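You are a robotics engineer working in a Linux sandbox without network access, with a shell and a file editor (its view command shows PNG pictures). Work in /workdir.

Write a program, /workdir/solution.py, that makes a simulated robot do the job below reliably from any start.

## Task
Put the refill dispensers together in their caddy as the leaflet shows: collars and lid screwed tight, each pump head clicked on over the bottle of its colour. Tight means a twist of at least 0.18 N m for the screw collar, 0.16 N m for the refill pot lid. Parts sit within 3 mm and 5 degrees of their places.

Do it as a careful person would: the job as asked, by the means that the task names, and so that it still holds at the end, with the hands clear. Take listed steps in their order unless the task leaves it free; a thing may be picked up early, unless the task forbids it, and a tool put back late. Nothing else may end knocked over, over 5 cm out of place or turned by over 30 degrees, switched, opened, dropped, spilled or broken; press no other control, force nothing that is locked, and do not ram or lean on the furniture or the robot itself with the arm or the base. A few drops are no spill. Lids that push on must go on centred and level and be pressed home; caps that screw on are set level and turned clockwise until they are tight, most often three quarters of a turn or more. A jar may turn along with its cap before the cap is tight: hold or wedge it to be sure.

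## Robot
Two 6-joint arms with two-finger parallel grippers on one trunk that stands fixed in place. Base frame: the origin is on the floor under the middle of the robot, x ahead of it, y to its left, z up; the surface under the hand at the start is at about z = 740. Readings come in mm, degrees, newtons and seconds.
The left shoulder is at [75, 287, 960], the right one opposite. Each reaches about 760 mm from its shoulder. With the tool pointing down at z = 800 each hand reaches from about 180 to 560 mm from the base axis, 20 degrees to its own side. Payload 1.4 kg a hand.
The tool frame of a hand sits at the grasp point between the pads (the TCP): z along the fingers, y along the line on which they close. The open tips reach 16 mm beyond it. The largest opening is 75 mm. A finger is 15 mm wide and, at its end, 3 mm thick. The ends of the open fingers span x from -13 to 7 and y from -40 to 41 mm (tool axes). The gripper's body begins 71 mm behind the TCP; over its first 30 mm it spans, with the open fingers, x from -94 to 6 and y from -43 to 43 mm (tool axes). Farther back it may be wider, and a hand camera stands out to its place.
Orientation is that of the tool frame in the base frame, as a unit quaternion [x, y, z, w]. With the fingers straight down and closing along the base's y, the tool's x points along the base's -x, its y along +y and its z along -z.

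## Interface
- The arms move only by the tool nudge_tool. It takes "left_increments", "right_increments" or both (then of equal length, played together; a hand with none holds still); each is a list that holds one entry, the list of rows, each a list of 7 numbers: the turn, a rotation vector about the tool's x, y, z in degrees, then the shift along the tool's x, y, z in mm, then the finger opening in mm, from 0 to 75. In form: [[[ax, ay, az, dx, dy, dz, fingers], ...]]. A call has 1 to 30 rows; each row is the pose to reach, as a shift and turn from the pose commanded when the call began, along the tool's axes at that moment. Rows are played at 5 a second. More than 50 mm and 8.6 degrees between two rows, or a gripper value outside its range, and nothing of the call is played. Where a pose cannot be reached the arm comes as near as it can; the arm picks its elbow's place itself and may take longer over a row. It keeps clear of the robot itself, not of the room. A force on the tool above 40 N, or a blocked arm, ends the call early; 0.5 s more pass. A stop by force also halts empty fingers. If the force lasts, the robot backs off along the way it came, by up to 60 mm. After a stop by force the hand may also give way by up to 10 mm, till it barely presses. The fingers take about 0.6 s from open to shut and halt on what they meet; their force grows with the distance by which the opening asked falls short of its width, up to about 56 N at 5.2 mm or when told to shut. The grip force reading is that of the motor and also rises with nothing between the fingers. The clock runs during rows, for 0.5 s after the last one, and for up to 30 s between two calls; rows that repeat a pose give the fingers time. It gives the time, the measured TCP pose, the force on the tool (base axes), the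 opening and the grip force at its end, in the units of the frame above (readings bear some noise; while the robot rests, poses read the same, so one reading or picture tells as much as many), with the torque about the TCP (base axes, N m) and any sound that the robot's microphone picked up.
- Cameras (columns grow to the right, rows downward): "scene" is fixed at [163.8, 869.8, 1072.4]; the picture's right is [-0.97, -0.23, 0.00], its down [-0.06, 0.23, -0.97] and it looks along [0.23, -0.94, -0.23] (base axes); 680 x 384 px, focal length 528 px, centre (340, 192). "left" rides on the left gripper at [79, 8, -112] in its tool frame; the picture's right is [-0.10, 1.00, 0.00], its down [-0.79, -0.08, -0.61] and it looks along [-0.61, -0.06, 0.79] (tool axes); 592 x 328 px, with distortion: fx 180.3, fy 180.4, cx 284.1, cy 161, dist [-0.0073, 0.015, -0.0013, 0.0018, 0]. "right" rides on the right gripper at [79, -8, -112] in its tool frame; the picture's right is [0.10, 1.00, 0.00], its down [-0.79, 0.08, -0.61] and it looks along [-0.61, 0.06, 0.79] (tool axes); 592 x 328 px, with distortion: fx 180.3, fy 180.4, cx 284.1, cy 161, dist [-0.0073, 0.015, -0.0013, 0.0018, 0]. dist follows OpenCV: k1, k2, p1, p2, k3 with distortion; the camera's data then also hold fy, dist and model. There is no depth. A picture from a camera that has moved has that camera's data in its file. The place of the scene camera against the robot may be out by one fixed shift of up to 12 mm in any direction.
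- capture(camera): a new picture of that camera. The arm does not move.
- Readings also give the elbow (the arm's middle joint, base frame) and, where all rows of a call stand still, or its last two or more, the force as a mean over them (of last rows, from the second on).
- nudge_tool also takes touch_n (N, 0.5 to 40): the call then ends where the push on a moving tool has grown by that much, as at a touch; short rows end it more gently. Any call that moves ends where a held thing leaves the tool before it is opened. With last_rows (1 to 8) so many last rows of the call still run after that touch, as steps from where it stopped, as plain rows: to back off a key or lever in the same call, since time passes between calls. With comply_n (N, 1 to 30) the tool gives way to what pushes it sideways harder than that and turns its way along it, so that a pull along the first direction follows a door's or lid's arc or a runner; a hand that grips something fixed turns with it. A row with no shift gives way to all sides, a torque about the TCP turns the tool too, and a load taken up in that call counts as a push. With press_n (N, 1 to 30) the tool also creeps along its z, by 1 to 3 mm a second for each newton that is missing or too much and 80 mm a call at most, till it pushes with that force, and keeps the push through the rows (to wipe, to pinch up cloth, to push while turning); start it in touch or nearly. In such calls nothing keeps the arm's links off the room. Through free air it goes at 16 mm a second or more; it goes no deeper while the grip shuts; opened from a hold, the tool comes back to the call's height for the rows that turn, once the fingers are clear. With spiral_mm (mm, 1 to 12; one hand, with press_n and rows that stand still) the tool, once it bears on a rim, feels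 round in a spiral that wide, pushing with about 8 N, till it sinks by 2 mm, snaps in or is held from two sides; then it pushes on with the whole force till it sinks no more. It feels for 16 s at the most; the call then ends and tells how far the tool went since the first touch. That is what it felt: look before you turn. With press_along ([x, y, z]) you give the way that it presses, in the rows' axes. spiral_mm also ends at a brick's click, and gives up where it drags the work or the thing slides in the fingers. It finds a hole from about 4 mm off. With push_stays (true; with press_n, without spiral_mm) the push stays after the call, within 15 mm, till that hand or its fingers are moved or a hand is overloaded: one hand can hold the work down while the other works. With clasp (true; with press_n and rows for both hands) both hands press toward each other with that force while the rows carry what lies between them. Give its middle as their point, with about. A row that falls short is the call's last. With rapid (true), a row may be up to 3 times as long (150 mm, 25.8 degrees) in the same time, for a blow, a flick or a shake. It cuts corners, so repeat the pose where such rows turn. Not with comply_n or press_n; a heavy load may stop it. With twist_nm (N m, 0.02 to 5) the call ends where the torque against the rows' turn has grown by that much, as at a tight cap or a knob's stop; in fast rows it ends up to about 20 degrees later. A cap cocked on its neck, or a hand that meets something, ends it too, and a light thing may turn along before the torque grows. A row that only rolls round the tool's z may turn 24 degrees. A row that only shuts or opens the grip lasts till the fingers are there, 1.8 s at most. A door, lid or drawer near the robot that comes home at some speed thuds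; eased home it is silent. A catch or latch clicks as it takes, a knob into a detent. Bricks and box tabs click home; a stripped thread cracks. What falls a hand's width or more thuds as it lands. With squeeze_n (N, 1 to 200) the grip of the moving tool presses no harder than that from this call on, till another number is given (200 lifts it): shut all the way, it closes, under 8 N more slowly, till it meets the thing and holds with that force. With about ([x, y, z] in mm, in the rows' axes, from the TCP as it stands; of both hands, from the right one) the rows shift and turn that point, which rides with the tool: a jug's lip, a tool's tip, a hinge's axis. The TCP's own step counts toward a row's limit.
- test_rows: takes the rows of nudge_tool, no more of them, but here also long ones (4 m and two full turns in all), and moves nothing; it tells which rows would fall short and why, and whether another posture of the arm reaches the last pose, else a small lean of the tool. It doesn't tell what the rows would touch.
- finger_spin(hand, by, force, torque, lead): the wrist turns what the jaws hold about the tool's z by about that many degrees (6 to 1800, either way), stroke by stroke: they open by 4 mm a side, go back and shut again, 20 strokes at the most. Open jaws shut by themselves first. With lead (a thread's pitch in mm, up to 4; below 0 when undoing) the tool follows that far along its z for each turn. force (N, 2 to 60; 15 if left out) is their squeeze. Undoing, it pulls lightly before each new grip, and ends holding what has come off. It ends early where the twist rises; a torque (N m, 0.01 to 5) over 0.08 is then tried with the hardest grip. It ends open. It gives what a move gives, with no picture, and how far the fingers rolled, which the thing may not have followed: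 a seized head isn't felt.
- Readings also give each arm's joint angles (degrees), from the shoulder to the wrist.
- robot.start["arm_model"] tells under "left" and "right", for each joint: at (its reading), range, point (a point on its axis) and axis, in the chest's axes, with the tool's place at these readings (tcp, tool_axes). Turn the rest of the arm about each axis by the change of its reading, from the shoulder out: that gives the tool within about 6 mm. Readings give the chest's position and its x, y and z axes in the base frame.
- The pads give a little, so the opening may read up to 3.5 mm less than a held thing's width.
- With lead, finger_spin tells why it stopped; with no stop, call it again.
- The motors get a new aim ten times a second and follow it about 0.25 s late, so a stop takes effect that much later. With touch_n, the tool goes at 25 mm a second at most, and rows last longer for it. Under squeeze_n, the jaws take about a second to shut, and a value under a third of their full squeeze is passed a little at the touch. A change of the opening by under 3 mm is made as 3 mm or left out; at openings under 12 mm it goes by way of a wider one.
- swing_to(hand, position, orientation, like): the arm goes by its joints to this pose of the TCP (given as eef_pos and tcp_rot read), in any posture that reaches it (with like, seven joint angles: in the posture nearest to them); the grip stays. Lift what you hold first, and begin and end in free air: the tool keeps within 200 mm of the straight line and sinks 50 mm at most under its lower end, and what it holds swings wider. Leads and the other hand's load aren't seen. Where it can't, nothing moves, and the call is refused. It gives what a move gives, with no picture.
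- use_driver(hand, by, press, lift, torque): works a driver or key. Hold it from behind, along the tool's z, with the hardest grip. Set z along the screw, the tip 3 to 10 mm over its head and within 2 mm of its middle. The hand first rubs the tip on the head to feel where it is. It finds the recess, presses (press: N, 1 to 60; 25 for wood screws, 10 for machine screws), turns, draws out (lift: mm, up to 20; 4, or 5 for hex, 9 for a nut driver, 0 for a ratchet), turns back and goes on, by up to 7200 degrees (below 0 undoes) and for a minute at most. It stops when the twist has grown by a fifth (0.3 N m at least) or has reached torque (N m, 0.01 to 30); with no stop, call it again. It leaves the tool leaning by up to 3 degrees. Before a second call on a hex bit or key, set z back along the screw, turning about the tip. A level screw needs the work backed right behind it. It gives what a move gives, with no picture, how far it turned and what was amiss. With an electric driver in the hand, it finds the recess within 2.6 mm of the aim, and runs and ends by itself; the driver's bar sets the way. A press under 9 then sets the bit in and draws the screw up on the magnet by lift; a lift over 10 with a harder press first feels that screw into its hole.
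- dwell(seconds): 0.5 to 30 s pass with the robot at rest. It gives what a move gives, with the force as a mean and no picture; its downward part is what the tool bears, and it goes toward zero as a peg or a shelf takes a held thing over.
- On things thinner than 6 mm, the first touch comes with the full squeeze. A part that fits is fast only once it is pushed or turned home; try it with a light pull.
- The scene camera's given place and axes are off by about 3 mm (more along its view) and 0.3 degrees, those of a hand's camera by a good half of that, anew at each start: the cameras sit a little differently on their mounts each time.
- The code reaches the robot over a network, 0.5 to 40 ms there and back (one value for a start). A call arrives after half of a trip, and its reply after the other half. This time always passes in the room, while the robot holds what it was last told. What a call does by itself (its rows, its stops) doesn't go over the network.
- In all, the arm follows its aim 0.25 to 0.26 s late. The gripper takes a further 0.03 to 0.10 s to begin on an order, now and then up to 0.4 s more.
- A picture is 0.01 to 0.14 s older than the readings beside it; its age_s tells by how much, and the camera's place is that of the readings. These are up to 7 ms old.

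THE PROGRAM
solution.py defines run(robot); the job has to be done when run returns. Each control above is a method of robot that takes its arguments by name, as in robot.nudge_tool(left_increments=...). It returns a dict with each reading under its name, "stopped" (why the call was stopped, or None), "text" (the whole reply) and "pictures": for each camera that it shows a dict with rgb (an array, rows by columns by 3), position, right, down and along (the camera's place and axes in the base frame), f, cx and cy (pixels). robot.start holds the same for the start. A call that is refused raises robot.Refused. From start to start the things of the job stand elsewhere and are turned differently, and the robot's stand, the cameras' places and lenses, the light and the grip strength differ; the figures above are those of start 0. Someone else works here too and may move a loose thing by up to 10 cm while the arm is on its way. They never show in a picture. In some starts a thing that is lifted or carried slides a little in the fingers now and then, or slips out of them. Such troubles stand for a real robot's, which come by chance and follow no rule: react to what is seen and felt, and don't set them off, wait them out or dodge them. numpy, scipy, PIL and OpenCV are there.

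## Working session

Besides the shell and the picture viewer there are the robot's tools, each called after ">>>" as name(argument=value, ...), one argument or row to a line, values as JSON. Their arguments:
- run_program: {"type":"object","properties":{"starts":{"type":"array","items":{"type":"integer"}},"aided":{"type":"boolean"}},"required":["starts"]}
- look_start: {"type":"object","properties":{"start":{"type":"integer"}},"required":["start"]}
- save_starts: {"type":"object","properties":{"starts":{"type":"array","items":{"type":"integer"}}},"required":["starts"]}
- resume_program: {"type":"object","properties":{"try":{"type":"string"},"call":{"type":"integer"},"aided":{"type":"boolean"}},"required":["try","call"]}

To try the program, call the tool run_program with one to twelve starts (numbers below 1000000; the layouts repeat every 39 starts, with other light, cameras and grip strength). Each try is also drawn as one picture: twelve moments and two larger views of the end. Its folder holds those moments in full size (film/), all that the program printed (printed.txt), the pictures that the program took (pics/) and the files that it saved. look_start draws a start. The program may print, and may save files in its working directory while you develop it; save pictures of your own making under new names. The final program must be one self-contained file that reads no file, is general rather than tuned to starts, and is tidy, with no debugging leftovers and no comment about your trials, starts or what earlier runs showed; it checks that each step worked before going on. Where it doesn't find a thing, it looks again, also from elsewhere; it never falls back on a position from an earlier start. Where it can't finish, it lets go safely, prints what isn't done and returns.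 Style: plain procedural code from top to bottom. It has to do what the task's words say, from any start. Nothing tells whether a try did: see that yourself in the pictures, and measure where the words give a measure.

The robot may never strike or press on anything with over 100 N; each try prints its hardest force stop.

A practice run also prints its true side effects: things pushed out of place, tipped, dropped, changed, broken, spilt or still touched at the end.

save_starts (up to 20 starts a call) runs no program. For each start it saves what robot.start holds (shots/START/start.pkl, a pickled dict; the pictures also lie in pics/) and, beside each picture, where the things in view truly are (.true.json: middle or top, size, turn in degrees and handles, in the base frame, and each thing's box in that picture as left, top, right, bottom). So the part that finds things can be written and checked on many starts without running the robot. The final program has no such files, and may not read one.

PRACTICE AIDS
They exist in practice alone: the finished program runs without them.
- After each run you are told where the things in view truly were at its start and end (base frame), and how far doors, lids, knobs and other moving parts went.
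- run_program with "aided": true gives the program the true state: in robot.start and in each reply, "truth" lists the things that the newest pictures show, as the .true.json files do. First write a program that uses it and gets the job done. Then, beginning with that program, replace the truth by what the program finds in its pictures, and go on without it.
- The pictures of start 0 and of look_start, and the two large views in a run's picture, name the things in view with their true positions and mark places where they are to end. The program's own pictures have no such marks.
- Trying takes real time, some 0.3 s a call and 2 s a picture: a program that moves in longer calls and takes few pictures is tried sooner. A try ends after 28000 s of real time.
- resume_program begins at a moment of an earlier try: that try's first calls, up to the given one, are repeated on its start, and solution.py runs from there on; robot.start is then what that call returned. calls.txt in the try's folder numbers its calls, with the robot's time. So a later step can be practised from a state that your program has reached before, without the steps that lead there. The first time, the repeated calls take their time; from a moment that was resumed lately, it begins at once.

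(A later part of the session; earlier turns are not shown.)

```bash
cd /workdir; cat src/10_geometry.py src/20_shapes.py
```

```text
"""Puts the refill dispensers together in their caddy.

Lengths are in mm and angles in degrees; poses are 4 x 4 matrices in the base frame.
"""
import functools
import itertools
from types import SimpleNamespace

import cv2
import numpy as np
from scipy.linalg import block_diag
from scipy.spatial.transform import Rotation

TABLE = 740.0
UP = np.array([0.0, 0.0, 1.0])
SIDE = {"left": 1.0, "right": -1.0}
JOINT_RANGE = np.array([[-148, 173], [-88, 118], [18, 175], [-88, 88], [2, 178], [-118, 118]], float)
TOOL_DOWN = np.diag([-1.0, 1.0, -1.0])
BACKLASH = np.array([0.12, 0.0, 0.0, 0.0, 0.05, 0.0])
FRICTION = np.array([0.14, 0.35, 0.17, 0.22, 0.22, 0.18])  # degrees by which a moving joint trails
STIFFNESS = np.array([1.35, 1.35, 1.35, 0.175, 0.175, 0.175])  # N m a degree
WRIST_TO_TCP = np.array([-44.0, 0.0, -166.3])

S = SimpleNamespace()  # the robot, its readings and calibration, and what is known of the things


class Mishap(Exception):
    """A step has not gone as planned."""


def note(*words):
    pass


# ---------------------------------------------------------------- geometry and kinematics

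def rot_x(a):
    c, s = np.cos(np.radians(a)), np.sin(np.radians(a))
    return np.array([[1, 0, 0], [0, c, -s], [0, s, c]])


def rot_y(a):
    c, s = np.cos(np.radians(a)), np.sin(np.radians(a))
    return np.array([[c, 0, s], [0, 1, 0], [-s, 0, c]])


def rot_z(a):
    c, s = np.cos(np.radians(a)), np.sin(np.radians(a))
    return np.array([[c, -s, 0], [s, c, 0], [0, 0, 1]])


def rot(vector):
    return cv2.Rodrigues(np.radians(np.asarray(vector, float)))[0]


def rot_vector(R):
    return Rotation.from_matrix(R).as_rotvec(degrees=True)


def pose(position, R=np.eye(3)):
    T = np.eye(4)
    T[:3, :3], T[:3, 3] = R, position
    return T


def inverse(T):
    return pose(-T[:3, 3] @ T[:3, :3], T[:3, :3].T)


def apply(T, points):
    return np.asarray(points, float) @ T[:3, :3].T + T[:3, 3]


def moved(T, step):
    """T shifted by step[:3] and turned about its own origin by step[3:], along the outer axes."""
    return pose(T[:3, 3] + step[:3], rot(step[3:]) @ T[:3, :3])


def difference(A, B):
    """The step that takes B to A."""
    return np.r_[A[:3, 3] - B[:3, 3], rot_vector(A[:3, :3] @ B[:3, :3].T)]


def raised(T, height):
    return pose(T[:3, 3] + UP * height, T[:3, :3])


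def turned(T, centre, vector):
    R = rot(vector)
    return pose(centre + R @ (T[:3, 3] - centre), R @ T[:3, :3])


def unit(v):
    return v / np.maximum(np.linalg.norm(v, axis=-1, keepdims=True), 1e-9)


def wrap(angle, period=360.0):
    return (angle + period / 2) % period - period / 2


def bearing(v):
    return np.degrees(np.arctan2(v[1], v[0]))


def heading(angle):
    return rot_z(angle)[:, 0]


def tilt_of(T):
    return np.degrees(np.arccos(np.clip(T[2, 2], -1, 1)))


def tool_axes(yaw, pitch=0.0, roll=0.0):
    """Fingers down with the camera behind them as seen along yaw; pitch swings them forward."""
    return rot_z(yaw) @ rot_y(-pitch) @ rot_x(roll) @ TOOL_DOWN


def shoulder(hand):
    return np.array([60.0, 300.0 * SIDE[hand], 960.0])


def arm_chain(hand, q):
    """The tool's pose, and a point on each joint's axis with the direction of that axis."""
    s = SIDE[hand]
    R1 = rot_z(-s * q[0])
    R2 = R1 @ rot_y(q[1])
    R3 = R2 @ rot_y(q[2] - 90)
    R4 = R3 @ rot_y(q[3] - 90)
    R5 = R4 @ rot_x(s * (q[4] - 90))
    R6 = R5 @ rot_z(s * q[5])
    points = np.cumsum([shoulder(hand), R1 @ [20, 0, 0], R2 @ [0, 0, 264], R3 @ [245, 0, 60],
                        R4 @ [0, 0, -74], [0, 0, 0]], axis=0)
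    axes = np.array([-s * UP, R1[:, 1], R1[:, 1], R1[:, 1], s * R4[:, 0], s * R5[:, 2]])
    return pose(points[5] + R6 @ WRIST_TO_TCP, R6 @ TOOL_DOWN), points, axes


def forward(hand, q):
    return arm_chain(hand, q)[0]


def jacobian(hand, q, point=None):
    """The step of the tool, or of a point that rides with it, for one degree of each joint."""
    T, points, axes = arm_chain(hand, q)
    lever = (T[:3, 3] if point is None else point) - points
    return np.vstack([np.radians(np.cross(axes, lever)).T, axes.T])


def joints_for(hand, T):
    """The joint angles for a tool pose, or None where it is too far away."""
    s = SIDE[hand]
    R6 = T[:3, :3] @ TOOL_DOWN
    wrist = T[:3, 3] - R6 @ WRIST_TO_TCP - shoulder(hand)
    azimuth = bearing(wrist)
    M = rot_z(-azimuth) @ R6
    pitch = np.arctan2(M[0, 2], M[2, 2])
    x = np.hypot(wrist[0], wrist[1]) - 20 + 74 * np.sin(pitch)
    z = wrist[2] + 74 * np.cos(pitch)
    upper, fore = 264.0, np.hypot(245, 60)
    cosine = (x * x + z * z - upper ** 2 - fore ** 2) / (2 * upper * fore)
    if abs(cosine) > 1:
        return None
    bend = np.arccos(cosine)
    lift = np.arctan2(x, z) - np.arctan2(fore * np.sin(bend), upper + fore * cosine)
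    elbow = bend + np.arctan2(60, 245)
    q = np.degrees([0, lift, elbow, pitch - lift - elbow + np.pi,
                    np.pi / 2 - s * np.arcsin(np.clip(M[1, 2], -1, 1)), s * np.arctan2(M[1, 0], M[1, 1])])
    q[0] = -s * azimuth
    return q


def sag(q):
    """How far the wrist gives way under the hand's weight."""
    return np.array([0, 0, 0, np.sin(np.radians(q[1:4].sum())), 0.35 * np.cos(np.radians(q[4])), 0])


def tool_at(hand, q):
    """Where the tool truly is at these joint readings."""
    return S.stand[hand] @ forward(hand, q + sag(q) + S.zero[hand]) @ S.flange[hand]


def joints_at(hand, T):
    """The joint readings at which the tool truly is at this pose, or None."""
    q = joints_for(hand, inverse(S.stand[hand]) @ T @ inverse(S.flange[hand]))
    return None if q is None else q - S.zero[hand] - sag(q - S.zero[hand])


def joint_room(q):
    """How many degrees the joint nearest to its end has left."""
    return -90.0 if q is None else min((q - JOINT_RANGE[:, 0]).min(), (JOINT_RANGE[:, 1] - q).min())


# ---------------------------------------------------------------- shapes

def box(x, y, z0, z1, cx=0.0, cy=0.0):
    return False, np.array([cx - x, cy - y, z0], float), np.array([cx + x, cy + y, z1], float)


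def drum(radius, z0, z1):
    return True, np.array([-radius, -radius, z0], float), np.array([radius, radius, z1], float)


POCKETS = (-93.0, -31.0, 31.0, 93.0)
POCKET_HALF = 20.55
POCKET_FLOOR = 8.0
CADDY_TOP = 30.0
BOARD_TOP = 8.0
RACK_Y = 65.0
RACK_HOLES = (-70.0, 0.0, 70.0)

# Each thing's origin is the middle of its foot. The caddy's logo and a head's nozzle face -y.
SOLIDS = {
    "caddy": [box(128, 38, 0, CADDY_TOP)],
    "bottle": [box(20, 20, 0, 80), drum(11.2, 80, 94)],
    "pot": [box(20, 20, 0, 45), drum(18, 45, 56)],
    "lid": [drum(21.7, 0, 16)],
    "collar": [drum(15, 0, 17)],
    "head": [drum(9, 0, 18), box(3, 9, 11.5, 16, cy=-17)],
    "insert": [drum(2, 0, 62), drum(6.5, 62, 80), drum(11.2, 80, 81), drum(6, 81, 96.5), drum(3, 96.5, 108.5)],
    "tray": [box(110, 100, 0, 8)],
    "board": [box(115, 110, 0, 8)],
    "rack": [box(100, 13, 84, 90), box(3, 13, 0, 84, cx=-97), box(3, 13, 0, 84, cx=97)],
    "leaflet": [box(212, 100, low, low + 60, cy=100 + 0.35 * low) for low in range(0, 300, 60)],
    "wall": [box(600, 50, 0, 600, cy=50)],
    "cloth": [drum(30, 0, 60)],
    "shelf": [box(160, 440, 810, 885)],
}


@functools.lru_cache(None)
def extent(kind):
    """The middle and half size of the box round a kind of thing."""
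    low, high = (pick([solid[i] for solid in SOLIDS[kind]], 0) for pick, i in ((np.min, 1), (np.max, 2)))
    return (low + high) / 2, (high - low) / 2


def edge_rows(points, along, first, second, radius, crease):
    """Edge samples: core point, direction, the two faces' normals, rounding, and whether the fold shows."""
    count = len(points)
    columns = [np.broadcast_to(v, (count, 3)) for v in (points, along, first, second)]
    return np.c_[np.hstack(columns), np.full(count, radius), np.full(count, crease)]


def spaced(a, b, gap):
    a, b = np.array(a, float), np.array(b, float)
    count = max(int(np.linalg.norm(b - a) / gap), 2)
    return a + np.linspace(0.1, 0.9, count)[:, None] * (b - a), unit(b - a)


def ring(radius, z, gap, face=1, wall=1, rounding=0.0, crease=True):
    """A round rim between a face that looks up or down and a wall that looks out or in."""
    out = np.array([heading(a) for a in np.linspace(0, 360, int(2 * np.pi * radius / gap), endpoint=False)])
    core = (radius - wall * rounding) * out + (z - face * rounding) * UP
    return edge_rows(core, np.cross(UP, out), face * UP, wall * out, rounding, crease)


def flanks(radius, z0, z1, gap):
    points, along = spaced((0, 0, z0), (0, 0, z1), gap)
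    return np.vstack([edge_rows(points, along, 0.0, 0.0, side * radius, False) for side in (-1, 1)])


def frame(x, y, z, gap, cx=0.0, cy=0.0, face=1, wall=1, rounding=0.0, crease=True):
    """A square rim, as ring gives a round one."""
    rows = []
    for turn, reach, half in ((0, x, y), (90, y, x), (180, x, y), (270, y, x)):
        out, across = heading(turn), heading(turn + 90) * (half - rounding)
        middle = [cx, cy, z - face * rounding] + out * (reach - wall * rounding)
        rows.append(edge_rows(*spaced(middle - across, middle + across, gap), face * UP, wall * out, rounding, crease))
    return np.vstack(rows)


def jar(shoulder_z, top, neck, mouth, label, foot=1.8, rounding=5):
    rows = [frame(20, 20, shoulder_z, 4, rounding=rounding, crease=False),
            frame(20, 20, foot, 3, face=-1, rounding=rounding, crease=False),
            ring(neck, top, 3, crease=False), ring(mouth, top, 2.5, wall=-1), flanks(neck, shoulder_z + 1, top - 1, 3)]
    half, low, high = label
    for turn in range(0, 360, 90):
        out, across = heading(turn), heading(turn + 90)
        corner = (20 - rounding) * (out + across)
        rows.append(edge_rows(*spaced(corner + UP * foot, corner + UP * shoulder_z, 4), out, across, rounding, False))
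        corners = [20 * out + a * across + z * UP for a, z in ((-half, low), (half, low), (half, high), (-half, high))]
        rows += [edge_rows(*spaced(corners[i - 1], corners[i], 3.5), out, out, 0.0, True) for i in range(4)]
    return np.vstack(rows)


def cap(radius, top, rounding, bore, gap):
    return np.vstack([ring(radius, top, gap, rounding=rounding, crease=False), flanks(radius, 1, top - 1, gap),
                      ring(radius, 0, gap, face=-1, crease=False), ring(bore, 0, 0.6 * gap, face=-1, wall=-1)])


EDGES = {
    "caddy": np.vstack([frame(POCKET_HALF, POCKET_HALF, CADDY_TOP, 6, cx, wall=-1) for cx in POCKETS]
                       + [frame(128, 38, CADDY_TOP, 9)]),
    "tray": frame(110, 100, BOARD_TOP, 12, crease=False),
    "board": frame(115, 110, BOARD_TOP, 12, crease=False),
    "bottle": jar(79, 94, 11.1, 7.7, (15.45, 40.1, 62.1)),
    "pot": jar(45.3, 56, 17.8, 14.25, (15.5, 24.5, 41)),
    "lid": cap(21.7, 16, 0.5, 18.7, 3),
    "collar": np.vstack([cap(15, 17, 0.3, 12, 2.5), ring(6.25, 17, 1.5, wall=-1)]),
    "head": np.vstack([cap(9, 18, 2.5, 3.2, 1.8), frame(3, 8.5, 11.5, 1.6, cy=-17.5, face=-1, crease=False),
                       frame(3, 8.5, 16, 1.6, cy=-17.5, crease=False)]),
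    "insert": np.vstack([flanks(2, 0, 62, 4), flanks(6.5, 62, 80, 3), flanks(6, 81, 96.5, 2), flanks(2.9, 96.5, 108.5, 2),
                         ring(11.25, 80, 2, face=-1, crease=False), ring(11.25, 81, 2, crease=False),
                         ring(6, 96.5, 2, crease=False), ring(2.9, 108.5, 1.5, rounding=0.5, crease=False)]),
}
# By what share blur and shine may make a thing look larger or smaller than it is.
SWELL = {"bottle": 0.015, "pot": 0.015, "lid": 0.02, "collar": 0.03, "head": 0.04, "insert": 0.02, "caddy": 0.002}


def outline(kind, eye):
    """Points and directions of the edges that a thing shows to an eye, all in the thing's frame."""
    core, along, first, second, rest = np.split(EDGES[kind], [3, 6, 9, 12], axis=1)
    ray = unit(eye - core)
    facing = np.array([(first * ray).sum(1), (second * ray).sum(1)])
    aside, middle = unit(np.cross(along, ray)), first + second
    aside *= np.where((aside * middle).sum(1) < 0, -1, 1)[:, None]
    both = facing.min(0) > 0.12
    points = core + rest[:, :1] * np.where(both[:, None], unit(middle), aside)
    shown = np.where(both, rest[:, 1] > 0, (facing.max(0) > 0.12) | ~middle.any(1))
    return points, along, shown & ~is_hidden(eye, points, kind, -1.5)


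def is_hidden(eye, points, kind, grow):
    """Which points a thing, grown by a margin, hides from the eye; all in the thing's frame."""
    ray = points - eye
    ray = np.where(np.abs(ray) < 1e-9, 1e-9, ray)
    hidden = np.zeros(len(points), bool)
    for is_round, low, high in SOLIDS[kind]:
        t0, t1 = (low - grow - eye) / ray, (high + grow - eye) / ray
        near, far = np.minimum(t0, t1).max(1), np.maximum(t0, t1).min(1)
        if is_round:
            a, b = (ray[:, :2] ** 2).sum(1), ray[:, :2] @ eye[:2]
            root = np.sqrt(np.maximum(b * b - a * (eye[:2] @ eye[:2] - (high[0] + grow) ** 2), 0))
            near, far = np.maximum(near, (-b - root) / a), np.minimum(far, (-b + root) / a)
        hidden |= (near < far) & (near < 1) & (far > 0)
    return hidden


def finger_corners(side, opening):
    """Two convex pieces of a finger in the tool frame: its tip and its root."""
    def level(z, front, thick):
        return [(x, side * (opening / 2 + t), z) for x, t in ((7, 0), (7, thick), (front, 0), (front, 3))]
    return (np.array(level(16, -6, 3) + level(-20, -42, 11)),
            np.array(level(-20, -42, 11) + level(-48, -74, 19) + level(-62, -94, 24) + level(-70, -94, 24)))
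```

```bash
cd /workdir; cat src/40_motion.py src/50_calibration.py
```

```text
# ---------------------------------------------------------------- moving

def read_pose(reply, hand):
    return pose(reply[hand + "_eef_pos"], Rotation.from_quat(reply[hand + "_tcp_rot"]).as_matrix())


def take(reply):
    """Keeps a reply's readings, and follows on which side of its backlash each joint lies."""
    S.reading = reply
    for hand in SIDE:
        q = np.delete(reply[hand + "_joint angles"], 2)
        J = jacobian(hand, q)
        weighted = J.T * [0.15, 0.15, 0.15, 0.6, 0.6, 0.6]
        q = q + np.linalg.solve(weighted @ J + np.eye(6), weighted @ difference(read_pose(reply, hand), forward(hand, q)))
        S.slack[hand] = np.clip(S.slack[hand] - (q - S.q.get(hand, q)), -BACKLASH, BACKLASH)
        S.q[hand] = q
    return reply


def tool(hand):
    return tool_at(hand, S.q[hand] + S.slack[hand])


def aim(hand):
    return tool_at(hand, S.aim[hand])


def width(hand):
    return S.reading[hand + "_width"]


def filled(hand, joints, shift=46.0, turn=8.2):
    """The joints from the aim on, with rows put in where a step is longer than this."""
    rows = [S.aim[hand]]
    for q in joints:
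        step = difference(forward(hand, q), forward(hand, rows[-1]))
        count = int(max(np.linalg.norm(step[:3]) / shift, np.linalg.norm(step[3:]) / turn)) + 1
        rows += list(np.linspace(rows[-1], q, count + 1)[1:])
    return rows[1:]


def play(hand, joints, opening=None, **options):
    """Runs the arm through a list of joint readings; tells whether a twist that was asked for stopped it."""
    if opening is not None:
        S.opening[hand] = float(opening)
    joints = filled(hand, joints)
    for first in range(0, len(joints), 30):
        back = inverse(forward(hand, S.aim[hand]))
        steps = [back @ forward(hand, q) for q in joints[first:first + 30]]
        rows = [[*rot_vector(D[:3, :3]).tolist(), *D[:3, 3].tolist(), S.opening[hand]] for D in steps]
        reply = take(S.robot.nudge_tool(**{hand + "_increments": [rows]}, **options))
        S.aim[hand] = joints[first:first + 30][-1]
        stopped = reply["stopped"] or "out of reach" in reply["text"] and "out of reach"
        if stopped:
            S.aim[hand] = S.q[hand]
        if S.holding[hand] and width(hand) < 3:
            raise Mishap("it has slipped out of the fingers")
        if stopped and "twist_nm" not in options:
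            raise Mishap(f"the arm has stopped: {stopped}")
        if stopped:
            return True
    return False


def eased(count):
    """Shares of a way that begins and ends gently."""
    t = np.arange(1, count + 1) / count
    return t - 0.7 * np.sin(2 * np.pi * t) / (2 * np.pi)


def straight(hand, A, B, pace=30.0):
    """The joints along a straight way at up to pace mm a row, or None where it leaves the reach."""
    step = difference(B, A)
    count = int(np.ceil(1.7 * max(np.linalg.norm(step[:3]) / pace, np.linalg.norm(step[3:]) / 7.0, 0.1)))
    joints = [joints_at(hand, moved(A, share * step)) for share in eased(count)]
    return joints if min(map(joint_room, joints)) > 0 else None


def sweep(hand, a, b):
    """The joints from a to b, each turning evenly."""
    poses = [forward(hand, a + share * (b - a)) for share in np.linspace(0, 1, 7)]
    steps = np.array([difference(B, A) for A, B in zip(poses, poses[1:])])
    rows = max(np.linalg.norm(steps[:, :3], axis=1).max() / 44, np.linalg.norm(steps[:, 3:], axis=1).max() / 8, 0.1)
    return [a + share * (b - a) for share in eased(int(np.ceil(1.7 * 6 * rows)))]


def go(hand, T, opening=None, pace=30.0, **options):
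    joints = straight(hand, aim(hand), T, pace)
    if joints is None:
        raise Mishap("a pose is out of reach")
    return play(hand, joints + joints[-1:], opening, **options)


def set_fingers(hand, opening, **options):
    return play(hand, [S.aim[hand]] * 2, opening, **options)


def look(hand):
    lens = S.robot.capture(camera=hand)["pictures"][hand]
    return make_view(hand, lens, S.q[hand] + S.slack[hand], width(hand))


def begin(robot):
    S.robot, S.q, S.wood, S.things, S.working = robot, {}, {}, [], None
    S.slack = {hand: np.zeros(6) for hand in SIDE}
    S.load = {hand: np.zeros(6) for hand in SIDE}
    S.zero = {hand: np.zeros(6) for hand in SIDE}
    S.stand = {hand: np.eye(4) for hand in SIDE}
    S.flange = {hand: np.eye(4) for hand in SIDE}
    S.holding = {hand: None for hand in SIDE}
    take(robot.start)
    S.aim = dict(S.q)
    S.opening = {hand: 75.0 for hand in SIDE}


def torques(hand, q, force, point, twist=0.0):
    """The joints' torques for a force at a point of the tool and a twist about the vertical."""
    J = jacobian(hand, q + S.zero[hand], apply(forward(hand, q + S.zero[hand]), point))
    return np.degrees(J[:3].T @ force) / 1000 + J[5] * twist


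def creep(hand, T, pace=4.0, force=np.zeros(3), point=np.zeros(3), **options):
    """A slow straight move from where the tool is, with friction and load made up for; may end in a push."""
    way = straight(hand, tool(hand), T, pace)
    if way is None:
        raise Mishap("a pose is out of reach")
    extra = FRICTION * np.tanh((way[-1] - S.q[hand] - S.slack[hand]) / 0.12) + S.load[hand]
    extra += BACKLASH * np.tanh((way[-1] - S.q[hand] - S.slack[hand]) / 0.12)
    push = torques(hand, way[-1], force, point) / STIFFNESS
    ramp = eased(int(np.linalg.norm(force) / 3) + 1)
    return play(hand, [q + extra for q in way] + [way[-1] + extra + share * push for share in ramp], **options)


def settle(hand, T, tolerance=0.7, point=np.zeros(3), tries=6):
    """Creeps till a point that rides with the tool lies where pose T puts it; gives the miss."""
    for attempt in range(tries + 1):
        miss = np.linalg.norm((apply(tool(hand), point) - apply(T, point)) * [1, 1, 0.5])
        if miss < tolerance or attempt == tries:
            return miss
        creep(hand, T)


def shift(hand, vector, pace=30.0, **options):
    """Moves the aim, and with it the tool, by a vector."""
    T = aim(hand)
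    return go(hand, pose(T[:3, 3] + vector, T[:3, :3]), pace=pace, **options)


# ---------------------------------------------------------------- calibration

def polar_pose(hand, azimuth, radius, z, pitch=0.0, yaw=0.0):
    """A tool pose given about the hand's own shoulder, with angles counted outward."""
    azimuth, yaw = SIDE[hand] * azimuth, SIDE[hand] * yaw
    place = shoulder(hand) + radius * heading(azimuth)
    return pose([place[0], place[1], z], tool_axes(azimuth + yaw, pitch))


def swing(hand, T, opening=None):
    joints = sweep(hand, S.aim[hand], joints_at(hand, T))
    return play(hand, joints + joints[-1:] * 2, opening)


def parking_pose(hand):
    return polar_pose(hand, 10, 260, 1000)


def park(hand):
    swing(hand, parking_pose(hand))


def vantage(hand, target, distance, yaw=0.0, pitch=0.0, roll=0.0, lowest=900.0):
    """A pose in reach from which the hand's camera shows the target clear of the fingers."""
    outward = bearing(target - shoulder(hand))
    R = tool_axes(outward + yaw, pitch, roll)
    place = target - R @ (MOUNT[hand][:3, 3] + distance * np.array([-0.33, 0.0, 0.94]))
    place[2] = max(place[2], lowest)
    for back in sorted(range(-200, 300, 10), key=abs):
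        T = pose(place - back * heading(outward), R)
        if joint_room(joints_at(hand, T)) > 5 and T[0, 3] > 215:
            return T
    return None


def sight_caddy(view, guesses):
    """The caddy as one view shows it, starting from these poses, or None."""
    caddy = SimpleNamespace(kind="caddy")
    spread = [20, 20, 15, 4, 4, 6]
    fits = [fit_edges(caddy, T, [view], spread, (6, 4, 3, 2, 2)) for T in guesses]
    best = max(fits, key=lambda fit: fit.match * (fit.count > 70))
    fits = [best] + [fit_edges(caddy, best.T @ pose([shift, 0, 0]), [view], spread, (4, 3, 2, 2)) for shift in (-62, 62)]
    best = max(fits, key=lambda fit: fit.match * (fit.count > 70))
    best.view, best.camera = view, view.camera
    return best if best.match > 0.8 and best.count > 70 else None


def set_errors(x):
    """Sets the arms' model from a list of errors: the trunk's, then each arm's seat, joints and camera."""
    chest = pose([0, 0, 960])
    trunk = chest @ moved(np.eye(4), x[:6]) @ inverse(chest)
    for hand, (seat, zero, mount) in zip(SIDE, x[6:42].reshape(2, 3, 6)):
        S.stand[hand] = trunk @ moved(pose(shoulder(hand)), seat) @ pose(-shoulder(hand))
        S.zero[hand] = zero
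        S.flange[hand] = moved(MOUNT[hand], mount) @ inverse(MOUNT[hand])


def calibrate(sightings):
    """Fits the arms' errors so that all sightings show one caddy that stands level on the table."""
    first = sightings[0].T
    level = pose([first[0, 3], first[1, 3], TABLE], rot_z(bearing(first[:, 0])))
    arm = [2, 2, 2, 0.3, 0.3, 0.01] + [1.2, 1.2, 1.2, 2.5, 2.5, 3] + [1, 1, 1, 0.15, 0.15, 0.15]
    stiffness = 1 / np.array([8, 6, 4, 0.5, 1.0, 0.8] + arm + arm + [100, 100, 30]) ** 2
    noise = np.diag([0.4, 0.4, 0.3, 0.06, 0.06, 0.06]) ** 2
    scales = [np.linalg.cholesky(np.linalg.inv(np.linalg.inv(s.information) + noise)).T for s in sightings]
    seen = [s.T if s.T[:3, 0] @ level[:3, 0] > 0 else s.T @ pose([0, 0, 0], rot_z(180)) for s in sightings]

    def misses(x):
        set_errors(x)
        caddy = moved(level, np.array([x[42], x[43], 0, 0, 0, x[44]]))
        return np.concatenate([scale @ difference(s.camera @ inverse(camera_pose(s.view)) @ caddy, T)
                               for s, scale, T in zip(sightings, scales, seen)])

    x = np.zeros(len(stiffness))
    for scale in (100, 30, 10, 5, 3, 2, 2):
        miss = misses(x)
        if scale > 4:
            J = np.array([misses(x + 0.001 * e) - miss for e in np.eye(len(x))]).T / 0.001
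        weight = np.repeat(1 / (1 + (miss.reshape(-1, 6) ** 2).mean(1) / scale ** 2), 6)
        x -= np.linalg.solve(J.T @ (J * weight[:, None]) + np.diag(stiffness), J.T @ (weight * miss) + stiffness * x)
    miss = misses(x).reshape(-1, 6)
    S.errors = x
    return moved(level, np.array([x[42], x[43], 0, 0, 0, x[44]])), np.sqrt((miss ** 2).mean(1))


def survey(hand):
    """Pictures of the hand's half of the table."""
    views = []
    for azimuth, radius, pitch in ((25, 300, 10), (15, 440, 20), (-12, 450, 20), (-15, 330, 15), (-42, 340, 15),
                                   (-40, 250, 0), (0, 230, 0)):
        swing(hand, polar_pose(hand, azimuth, radius, 960, pitch))
        views.append(look(hand))
    return views


def study_caddy(hand, T):
    """Sightings of the caddy from postures that differ in every joint."""
    views, sightings = [], []
    for distance, yaw, pitch, roll in ((250, 0, 10, 0), (240, -60, 5, 20), (270, -25, 30, -20),
                                       (300, 0, 40, 0), (270, 25, 30, 20), (240, 60, 5, -20)):
        spot = vantage(hand, T[:3, 3] + UP * CADDY_TOP, distance, yaw, pitch, roll, lowest=920)
        if spot is not None:
            swing(hand, spot)
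            views.append(look(hand))
            sighting = sight_caddy(views[-1], [T] + [guess for _, guess in caddy_guesses(views[-1])[:2]])
            sightings += [sighting] if sighting else []
    return views, sightings


def learn_the_arms():
    """Looks over the table and calibrates both arms on the caddy; gives the views and the caddy's pose."""
    views = []
    for hand in SIDE:
        park(hand)
    for hand in SIDE:
        views += survey(hand)
        park(hand)
    sightings = [sight_caddy(view, [guess for _, guess in caddy_guesses(view)[:3]]) for view in views]
    sightings = sorted(filter(None, sightings), key=lambda s: -s.match * min(s.count, 150))
    for hand in SIDE:
        T, _ = calibrate(sightings)
        more_views, more_sightings = study_caddy(hand, T)
        views, sightings = views + more_views, sightings + more_sightings
        park(hand)
    T, misses = calibrate(sightings)
    note("calibration", [s.view.hand[0] for s in sightings], misses)
    for view in views:
        view.camera = camera_pose(view)
    return views, T
```

```bash
cd /workdir; cat src/30_vision.py src/35_colours.py src/55_finding.py
```

```text
# ---------------------------------------------------------------- pictures

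def mount_of(hand):
    s = SIDE[hand]
    right, along = unit(np.array([-0.0975 * s, 0.9952, 0])), unit(np.array([-0.6094, -0.0599 * s, 0.7906]))
    down = unit(np.cross(along, right))
    return pose([79.0, 7.7 * s, -112.3], np.c_[np.cross(down, along), down, along])


MOUNT = {hand: mount_of(hand) for hand in SIDE}


def camera_pose(view):
    return tool_at(view.hand, view.q) @ MOUNT[view.hand]


def project(lens, camera, points):
    """The pixels of points for a camera at that pose; what lies behind it lands outside the picture."""
    local = (points - camera[:3, 3]) @ camera[:3, :3]
    depth = np.maximum(local[..., 2], 1.0)
    x, y = local[..., 0] / depth, local[..., 1] / depth
    r2 = np.minimum(x * x + y * y, 5.0)
    k1, k2, p1, p2 = lens["dist"][:4]
    gain = 1 + r2 * (k1 + k2 * r2)
    u = x * gain + 2 * p1 * x * y + p2 * (r2 + 2 * x * x)
    v = y * gain + 2 * p2 * x * y + p1 * (r2 + 2 * y * y)
    return np.stack([lens["f"] * u + lens["cx"], lens["fy"] * v + lens["cy"]], -1) - 0.5


def free_of_gripper(hand, lens, opening):
    """The part of a hand's picture that its own gripper leaves free."""
    mask = np.full(lens["rgb"].shape[:2], 255, np.uint8)
    s, half = SIDE[hand], opening / 2
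    pieces = [*finger_corners(1, opening), *finger_corners(-1, opening),
              np.array(list(itertools.product((-90, 4), (-44, 44), (-72, -100)))),
              np.array(list(itertools.product((-75, -14), (-32, 32), (-100, -150)))),
              np.array(list(itertools.product((-26, 5), (s * (half - 31), s * (half + 20)), (-59, -72))))]
    for corners in pieces:
        pixels = project(lens, MOUNT[hand], corners)
        cv2.fillConvexPoly(mask, cv2.convexHull(np.round(pixels).astype(np.int32)), 0)
    return cv2.erode(mask, np.ones((7, 7), np.uint8), borderValue=0)


def make_view(hand, lens, q, opening):
    view = SimpleNamespace(hand=hand, lens=lens, q=q, image=lens["rgb"].astype(np.float32), masks=None,
                           free=free_of_gripper(hand, lens, opening))
    view.camera = camera_pose(view)
    return view


def sample(image, pixels, method=cv2.INTER_LINEAR):
    grid = pixels.astype(np.float32).reshape(-1, pixels.shape[-2], 2)
    values = cv2.remap(image, grid, None, method)
    return values.reshape(pixels.shape[:-1] + image.shape[2:])


def top_view(view, z, xs, ys):
    """The picture laid on a level plane, rows along x and columns along y, and where it is valid."""
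    grid = np.stack(np.broadcast_arrays(xs[:, None], ys[None, :], float(z)), -1)
    pixels = project(view.lens, view.camera, grid)
    steep = unit(view.camera[:3, 3] - grid)[..., 2] > 0.3
    return sample(view.image, pixels), (sample(view.free, pixels) == 255) & steep


def visible_edges(view, thing, T, others):
    """Edge samples of a thing at pose T that the view shows: local points, pixels and normals."""
    eye = view.camera[:3, 3]
    local, directions, shown = outline(thing.kind, apply(inverse(T), eye))
    points = apply(T, local)
    pixels = project(view.lens, view.camera, points)
    along = unit(project(view.lens, view.camera, points + directions @ T[:3, :3].T) - pixels)
    seen = shown & (sample(view.free, pixels) == 255)
    for other in others:
        into = inverse(other.T)
        seen &= ~is_hidden(apply(into, eye), apply(into, points), other.kind, other.halo)
    return local[seen], pixels[seen], np.c_[-along[seen, 1], along[seen, 0]]


def nearest_edges(image, pixels, normals, reach):
    """How far along each normal the picture has an edge, and how strong it is."""
    steps = np.arange(-reach - 1, reach + 1.01, 0.5)
    across = pixels[:, None] + steps[None, :, None] * normals[:, None]
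    along = np.c_[normals[:, 1], -normals[:, 0]][:, None]
    profile = sum(sample(image, across + k * along, cv2.INTER_CUBIC) for k in (-1, 0, 1)) / 3
    slope = np.linalg.norm(profile[:, 3:] - profile[:, :-3], axis=2)
    places = (steps[3:] + steps[:-3]) / 2
    is_peak = (slope[:, 1:-1] >= slope[:, :-2]) & (slope[:, 1:-1] > slope[:, 2:])
    merit = is_peak * np.sqrt(slope[:, 1:-1]) * np.exp(-0.5 * (places[1:-1] / (0.8 * reach)) ** 2)
    row, k = np.arange(len(pixels)), merit.argmax(1) + 1
    a, b, c = slope[row, k - 1], slope[row, k], slope[row, k + 1]
    offset = places[k] + 0.5 * np.clip(0.5 * (a - c) / np.minimum(a - 2 * b + c, -1e-6), -0.5, 0.5)
    return offset, b * (merit.max(1) > 0)


def fit_edges(thing, T, views, spread, reaches=(3, 2, 2), others=(), prior=None, swell=1e-4, axes=np.eye(3)):
    """Moves pose T till the thing's edges lie on those of the views.

    spread limits each freedom along the axes, and swell the share by which blur may make the thing look larger or smaller.
    """
    prior, middle, size = T if prior is None else prior, extent(thing.kind)[0], 0.0
    freedoms = block_diag(axes, axes, 1)
    stiffness = freedoms @ np.diag(1 / np.r_[spread, swell] ** 2) @ freedoms.T
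    for reach in reaches:
        slopes, misses, weights = [np.zeros((0, 7))], [np.zeros(0)], [np.zeros(0)]
        for view in views:
            points, pixels, normals = visible_edges(view, thing, T, others)
            if len(points):
                points = points + size * (points - middle)
                pixels = project(view.lens, view.camera, apply(T, points))
                offset, strength = nearest_edges(view.image, pixels, normals, reach)
                nudged = [apply(moved(T, 0.01 * e), points) for e in np.eye(6)] + [apply(T, points + 0.01 * (points - middle))]
                slopes.append(100 * ((project(view.lens, view.camera, np.array(nudged)) - pixels) * normals).sum(2).T)
                misses.append(offset)
                weights.append(np.clip(strength / 22, 0, 1) ** 2)
        A, miss, weight = np.vstack(slopes), np.concatenate(misses), np.concatenate(weights)
        step, pull = np.zeros(7), stiffness @ np.r_[difference(prior, T), -size]
        for scale in (reach / 2, reach / 3, reach / 5, reach / 5):
            w = weight / (1 + ((miss - A @ step) / scale) ** 2) / 0.5 ** 2
            information = A.T @ (A * w[:, None])
            step = np.linalg.solve(information + stiffness, A.T @ (w * miss) + pull)
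        T, size = moved(T, step[:6]), size + step[6]
    agree = (np.abs(miss - A @ step) < 0.8) * np.sqrt(weight)
    return SimpleNamespace(T=T, size=size, information=information[:6, :6], count=len(miss),
                           match=agree.sum() / max(len(miss), 1))


def caddy_guesses(view):
    """Level poses at which the view shows something like the row of dark pockets, best first."""
    step = 2.5
    xs, ys = np.arange(130, 720, step), np.arange(-400, 480, step)
    image, valid = top_view(view, TABLE + CADDY_TOP, xs, ys)
    wooden = cv2.blur((image[..., 0] > 1.2 * image[..., 2]).astype(np.float32), (3, 3)) > 0.8
    light = cv2.GaussianBlur(np.log(image.mean(2) + 8), (0, 0), 1.0)
    slope = np.stack(np.gradient(light), -1)
    slope *= (cv2.erode((valid & wooden).astype(np.uint8), np.ones((3, 3), np.uint8))
              / (np.linalg.norm(slope, axis=2) + 0.06))[..., None]
    rims = np.vstack([frame(POCKET_HALF, POCKET_HALF, 0, 2.5, cx) for cx in POCKETS])
    guesses = []
    for yaw in range(0, 180, 4):
        R = rot_z(yaw)
        cells = np.round(rims[:, :3] @ R.T / step).astype(int) + 48
        outward = rims[:, 9:12] @ R.T
        score = 0
        for axis in range(2):
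            kernel = np.zeros((97, 97), np.float32)
            np.add.at(kernel, (cells[:, 0], cells[:, 1]), outward[:, axis] / len(rims))
            score = score + cv2.filter2D(slope[..., axis], -1, kernel, borderType=cv2.BORDER_CONSTANT)
        for _ in range(3):
            i, j = np.unravel_index(score.argmax(), score.shape)
            guesses.append((score[i, j], pose([xs[i], ys[j], TABLE], R)))
            score[max(i - 10, 0):i + 11, max(j - 10, 0):j + 11] = 0
    guesses.sort(key=lambda guess: -guess[0])
    return guesses[:6]


# ---------------------------------------------------------------- colours

def tints(image):
    """Red against green, blue against green, and brightness, on a logarithmic scale."""
    light = np.log(image + 4.0)
    return np.stack([light[..., 0] - light[..., 1], light[..., 2] - light[..., 1], light[..., 1]], -1)


def learn_wood(views):
    """Notes the tint of the table in each camera; all colours are told against it."""
    for hand in SIDE:
        tops = [top_view(view, TABLE, np.arange(260, 560, 8.0), np.arange(-450, 450, 8.0)) for view in views if view.hand == hand]
        pixels = tints(np.vstack([image[valid] for image, valid in tops]))
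        warmth = pixels[:, 0] - pixels[:, 1]
        S.wood[hand] = np.median(pixels[np.abs(warmth - np.percentile(warmth, 60)) < 0.15], 0)


def colours(view):
    """A mask of the picture for each colour."""
    if view.masks is None:
        red, blue, light = np.moveaxis(tints(cv2.GaussianBlur(view.image, (0, 0), 0.7)) - S.wood[view.hand], -1, 0)
        neutral = (np.abs(red + 0.16) < 0.11) & (np.abs(blue - 0.31) < 0.14)
        masks = {"green": (red < -0.26) & (blue < 0.24) & (red + 0.4 * blue < -0.22),
                 "blue": (blue - red > 0.68) & (red < -0.24) & (blue > 0.36),
                 "pink": (red > 0.04) & (blue > 0.2),
                 "gold": (red > -0.24) & ((blue < -0.26) | (red + 0.3 * blue < -0.065) & (blue < 0.02 + 0.14 * (light > 0.3))),
                 "wood": (np.abs(red) < 0.12) & (np.abs(blue + 0.03) < 0.21),
                 "grey": neutral & (light < -0.15), "white": neutral & (light >= -0.15)}
        masks["gold"] = cv2.morphologyEx(masks["gold"].astype(np.uint8), cv2.MORPH_OPEN, np.ones((3, 3), np.uint8)) > 0
        view.masks = {name: mask & (light > -2.3) & (view.free > 0) for name, mask in masks.items()}
    return view.masks
# ---------------------------------------------------------------- finding things

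CELL = 3.0
XS, YS = np.arange(130, 740, CELL), np.arange(-690, 690, CELL)
NUMBERS = itertools.count()
LYING = rot_x(90)
# The ways in which a kind of thing can rest, as turns from upright.
RESTS = {"bottle": [np.eye(3), LYING], "pot": [np.eye(3), LYING, rot_x(180)],
         "lid": [np.eye(3), rot_x(180)], "collar": [np.eye(3), LYING, rot_x(180)],
         "head": [np.eye(3), rot_x(180), LYING @ rot_z(76.5), LYING @ rot_z(-76.5)], "insert": [rot_x(83.5)],
         "caddy": [np.eye(3)]}
UPRIGHT = {"bottle": 0.15, "pot": 0.2, "lid": 0.08, "collar": 0.08, "head": 0.04, "insert": 0.0}  # how much likelier that is


def new_thing(kind, T=None, colour=None):
    thing = SimpleNamespace(number=next(NUMBERS), kind=kind, T=T, colour=colour, halo=1.5, held=None, match=1.0, seat=None)
    S.things.append(thing)
    return thing


def things_of(*kinds):
    return [thing for thing in S.things if thing.kind in kinds and thing.T is not None]


@functools.lru_cache(None)
def hulls(kind):
    """The corners of each convex piece of a thing."""
    return [np.array([high[0] * heading(a) + z * UP for a in range(0, 360, 30) for z in (low[2], high[2])] if is_round
                     else list(itertools.product(*zip(low, high)))) for is_round, low, high in SOLIDS[kind]]


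def silhouette(view, kind, T, corner=(0, 0), size=None):
    """The pixels that a thing at pose T covers, in the whole picture or in a window of it."""
    mask = np.zeros(size or view.free.shape, np.uint8)
    for points in hulls(kind):
        points = apply(T, points)
        if ((points - view.camera[:3, 3]) @ view.camera[:3, 2]).min() > 5:
            pixels = np.clip(project(view.lens, view.camera, points) - corner, -2000, 2000)
            cv2.fillConvexPoly(mask, cv2.convexHull(np.round(8 * pixels).astype(np.int32)), 1, shift=3)
    return mask


def unexplained(view, thing):
    """The part of a picture in which neither the gripper nor another known thing shows."""
    covered = sum(silhouette(view, other.kind, other.T) for other in things_of("rack", *RESTS) if other is not thing)
    return (view.free > 0) & (cv2.dilate(covered, np.ones((3, 3), np.uint8)) == 0)


def share_maps(views, names, z, masks=None):
    """For each colour and each cell of a level plane, the share of the views that show the colour there."""
    grid = np.stack(np.broadcast_arrays(XS[:, None], YS[None, :], float(z)), -1)
    total = np.zeros(grid.shape[:2] + (len(names) + 1,))
    for view, mask in zip(views, masks or [view.free > 0 for view in views]):
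        layers = np.dstack([mask & colours(view)[name] for name in names] + [mask]).astype(np.float32)
        ray = view.camera[:3, 3] - grid
        steepness = np.maximum(ray[..., 2], 0) / np.linalg.norm(ray, axis=2)
        total += sample(layers, project(view.lens, view.camera, grid)) * (steepness ** 3 * (steepness > 0.25))[..., None]
    return np.moveaxis(total[..., :-1] / (total[..., -1:] + 0.01), -1, 0).astype(np.float32)


def best_patch(layers, yaws, allowed):
    """The level pose at which rectangles, each (map, x from, x to, y from, y to, weight), hold the most."""
    best, reach = (-np.inf, None), 80
    offsets = np.stack(np.meshgrid(*[CELL * np.arange(-reach, reach + 1)] * 2, indexing="ij"), -1)
    for yaw in yaws:
        x, y = np.moveaxis(offsets @ rot_z(yaw)[:2, :2], -1, 0)
        score = 0
        for image, x0, x1, y0, y1, weight in layers:
            inside = np.clip(np.minimum.reduce([x - x0, x1 - x, y - y0, y1 - y]) / CELL + 0.5, 0, 1)
            score = score + cv2.filter2D(image, -1, (weight * inside).astype(np.float32), borderType=cv2.BORDER_CONSTANT)
        i, j = np.unravel_index(np.where(allowed, score, -np.inf).argmax(), score.shape)
        if score[i, j] > best[0]:
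            best = score[i, j], pose([XS[i], YS[j], TABLE], rot_z(yaw))
    return best[1]


def find_furniture(views):
    """Finds the boards, the rack, the leaflet, the walls, the cloth and the table's front edge."""
    wood, grey, white = share_maps(views, ("wood", "grey", "white"), TABLE + 4)
    x, y = np.meshgrid(XS, YS, indexing="ij")
    new_thing("shelf", np.eye(4))
    for kind, side in (("tray", y > 0), ("board", y < 0)):
        a, b = extent(kind)[1][:2]
        layers = [(grey - wood, -a, a, -b, b, 1), (wood, -a - 20, a + 20, -b - 20, b + 20, 1), (wood, -a, a, -b, b, -1)]
        board = new_thing(kind, best_patch(layers, range(-120, -59, 2), side))
        board.T = fit_edges(board, board.T, views, [4, 4, 0.1, 0.01, 0.01, 2], (4, 3, 2, 2)).T
    new_thing("rack", board.T @ pose([0, RACK_Y, BOARD_TOP]))
    layers = [(white - wood, -210, 210, 0, 25, 1), (wood - white, -235, 235, -25, 0, 1),
              (wood - white, -250, -215, 0, 25, 1), (wood - white, 215, 250, 0, 25, 1)]
    new_thing("leaflet", best_patch(layers, range(-110, -69, 2), x > 450))
    pink = share_maps(views, ("pink",), TABLE + 25)[0]
    cloth = cv2.erode((pink > 0.7).astype(np.uint8), cv2.getStructuringElement(cv2.MORPH_ELLIPSE, (21, 21)))
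    rim = cloth > cv2.erode(cloth, np.ones((3, 3), np.uint8))
    for place in np.c_[x[rim], y[rim]]:
        if all(np.linalg.norm(place - other.T[:2, 3]) > 35 for other in things_of("cloth")):
            new_thing("cloth", pose([*place, TABLE]))
    middle = (XS > board.T[0, 3] - 150) & (XS < board.T[0, 3] + 100)
    walled = ((grey + white)[middle] > 0.5).mean(0) > 0.6
    for turn, side, near in ((0, 1, things_of("tray")[0]), (180, -1, board)):
        beyond = side * YS[walled & (side * (YS - near.T[1, 3]) > 150)]
        new_thing("wall", pose([400, side * (beyond.min(initial=700) - 8), TABLE], rot_z(turn)))
    front = XS[(wood[:, np.abs(YS) < 300] > 0.7).mean(1) > 0.6].min()
    patches = cv2.connectedComponents((pink > 0.5).astype(np.uint8))[1]
    S.table = (x > front) & ~np.isin(patches, patches[cloth > 0])


def ground_at(points):
    """The height of the table or board under points."""
    on_board = [(np.abs(apply(inverse(board.T), points)[..., :2]) < extent(board.kind)[1][:2]).all(-1)
                for board in things_of("tray", "board")]
    return TABLE + BOARD_TOP * np.any(on_board, 0)


def middle_of(kind):
    return UP * extent(kind)[0][2]


def centre(thing):
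    return apply(thing.T, middle_of(thing.kind))


def resting(kind, R, place):
    """The pose of a thing, turned by R, that rests with its middle over a place."""
    lowest = (np.vstack(hulls(kind)) @ R[2]).min()
    return pose([*(place[:2] - R[:2] @ middle_of(kind)), ground_at([*place[:2], TABLE]) - lowest], R)


def likeness(thing, T, windows):
    """How well a thing at pose T matches a patch of its colour in the windows, from 0 to 1; each may be a little off."""
    both = either = 0.0
    for w in windows:
        shape = silhouette(w.view, thing.kind, T, w.corner, w.open.shape)
        inside, around = (cv2.matchTemplate(w.padded, mask.astype(np.float32), cv2.TM_CCORR)
                          for mask in (shape, cv2.dilate(shape, w.margin) - shape))
        shown = np.count_nonzero(shape & w.open)
        best = (w.discount * inside / (shown + around + 1)).argmax()
        both += w.weight * min(inside.flat[best], shown) * w.discount.flat[best]
        either += w.weight * (shown + around.flat[best])
    return both / max(either, 1e-9)


def windows_round(thing, point, views, masks):
    """The best few views of a point, each cut down to what lies near it."""
    windows, radius = [], np.linalg.norm(np.vstack(hulls(thing.kind)) - middle_of(thing.kind), axis=1).max() + 7
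    cross = np.vstack([np.eye(3), -np.eye(3)])
    for view, mask in zip(views, masks):
        ray = point - view.camera[:3, 3]
        distance, squareness = np.linalg.norm(ray), unit(ray) @ view.camera[:3, 2] * -unit(ray)[2]
        around = project(view.lens, view.camera, point + radius * cross @ view.camera[:3, :3].T)
        low, high = np.clip([around.min(0), around.max(0) + 1], 0, mask.shape[::-1]).astype(int)
        core = sample(mask.astype(np.float32), project(view.lens, view.camera, point + 0.35 * radius * cross)).mean()
        if core > 0.6 and squareness > 0.25 and (high - low).min() > 4:
            cut = np.s_[low[1]:high[1], low[0]:high[0]]
            colour = (colours(view)[thing.colour] & mask)[cut].astype(np.uint8)
            gap = int((3600 if thing.kind in ("bottle", "pot") else 400) / distance) // 2 * 2 + 1
            colour = cv2.morphologyEx(np.pad(colour, gap), cv2.MORPH_CLOSE, np.ones((gap, gap), np.uint8))[gap:-gap, gap:-gap] & mask[cut]
            shifts = np.arange(-3, 4) * distance / view.lens["f"]
            windows.append(SimpleNamespace(view=view, corner=low, open=mask[cut], padded=np.pad(colour, 3).astype(np.float32),
                                           margin=np.ones((int(1000 / distance) * 2 + 3,) * 2, np.uint8), rank=distance / (core ** 2 * squareness),
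                                           discount=1 - 0.004 * np.add.outer(shifts ** 2, shifts ** 2),
                                           weight=(core * squareness) ** 2 / np.prod(np.ptp(around, axis=0)) / distance))
    return sorted(windows, key=lambda w: w.rank)[:4]


def climb(thing, R, place, windows):
    """Shifts and turns a resting thing for as long as it covers its colour better."""
    x = np.array([place[0], place[1], 0.0])
    best = likeness(thing, resting(thing.kind, R, x), windows)
    for size in (5, 2.5, 1.2):
        for step in size * np.vstack([np.diag([1, 1, 3]), np.diag([-1, -1, -3])]):
            for _ in range(4):
                score = likeness(thing, resting(thing.kind, rot_z((x + step)[2]) @ R, x + step), windows)
                if score <= best:
                    break
                x, best = x + step, score
    return best, resting(thing.kind, rot_z(x[2]) @ R, x)


def spots_for(thing, views, masks):
    """The places where the views show a patch of the thing's colour and about its size."""
    size, points = min(extent(thing.kind)[1][0], 16) / CELL, []
    taken = [other for other in things_of("leaflet", "wall", "cloth", *RESTS) if other is not thing]
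    for z in TABLE + np.array({"bottle": (70, 25), "pot": (50, 25)}.get(thing.kind, (13,))):
        share = share_maps(views, (thing.colour,), z, masks)[0]
        score = cv2.GaussianBlur(share, (0, 0), 0.6 * size) - cv2.GaussianBlur(share, (0, 0), 2.5 * size)
        peaks = np.argwhere(S.table & (score > 0.08) & (score == cv2.dilate(score, np.ones((11, 11), np.uint8))))
        spots = [np.array([XS[i], YS[j], TABLE + 4 + middle_of(thing.kind)[2]]) for i, j in sorted(peaks, key=lambda p: -score[tuple(p)])]
        points += [spot for spot in spots if all(gap_to(other, np.r_[spot, 0][None]) > 3 for other in taken)
                   and all(np.linalg.norm(spot - point) > 8 for point in points)][:5]
    return points


def edge_match(thing, T, views):
    """The pose near T that the views bear out by their edges, each on its own, and how well they do."""
    others = [other for other in things_of("rack", *RESTS) if other is not thing]
    fits = [fit_edges(thing, T, [view], [3, 3, 0.3, 0.1, 0.1, 8], (4, 3, 2, 2), others, None, SWELL[thing.kind]) for view in views]
    step = np.median([difference(fit.T, T) for fit in fits], 0) * [1, 1, 0, 0, 0, 1]
    return sum(fit.match * fit.count for fit in fits) / (sum(fit.count for fit in fits) + 5), moved(T, step)


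def find(thing, views, near=None):
    """Looks for a thing that rests on the table or a board, and notes its pose; tells whether it is there."""
    masks, found, checked = [unexplained(view, thing) for view in views], [], []
    for point in spots_for(thing, views, masks):
        windows = windows_round(thing, point, views, masks)
        for rest in RESTS[thing.kind] if windows and (near is None or np.linalg.norm((point - near)[:2]) < 25) else ():
            turns = sorted((rot_z(yaw) @ rest for yaw in range(0, 360, 20)),
                           key=lambda R: -likeness(thing, resting(thing.kind, R, point), windows))
            found.append((*climb(thing, turns[0], point, windows), windows))
    for score, T, windows in sorted(found, key=lambda item: -item[0])[:5]:
        for yaw in (0, -25, 25) if thing.kind in ("bottle", "pot") else (0,):
            match, fitted = edge_match(thing, turned(T, apply(T, middle_of(thing.kind)), yaw * UP), [w.view for w in windows[:3]])
            checked.append((score + match + UPRIGHT[thing.kind] * (T[2, 2] > 0.9), score, match, fitted))
    checked.sort(key=lambda item: -item[0])
    note("  find", thing.kind, thing.colour, [(round(float(m), 2), round(float(s), 2), T[:2, 3].round().tolist(), round(tilt_of(T))) for t, s, m, T in checked[:5]])
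    if not checked or checked[0][0] < 1.1 or checked[0][2] < 0.42:
        return False
    thing.score, _, _, thing.T = checked[0]
    thing.seat = None
    return True
```

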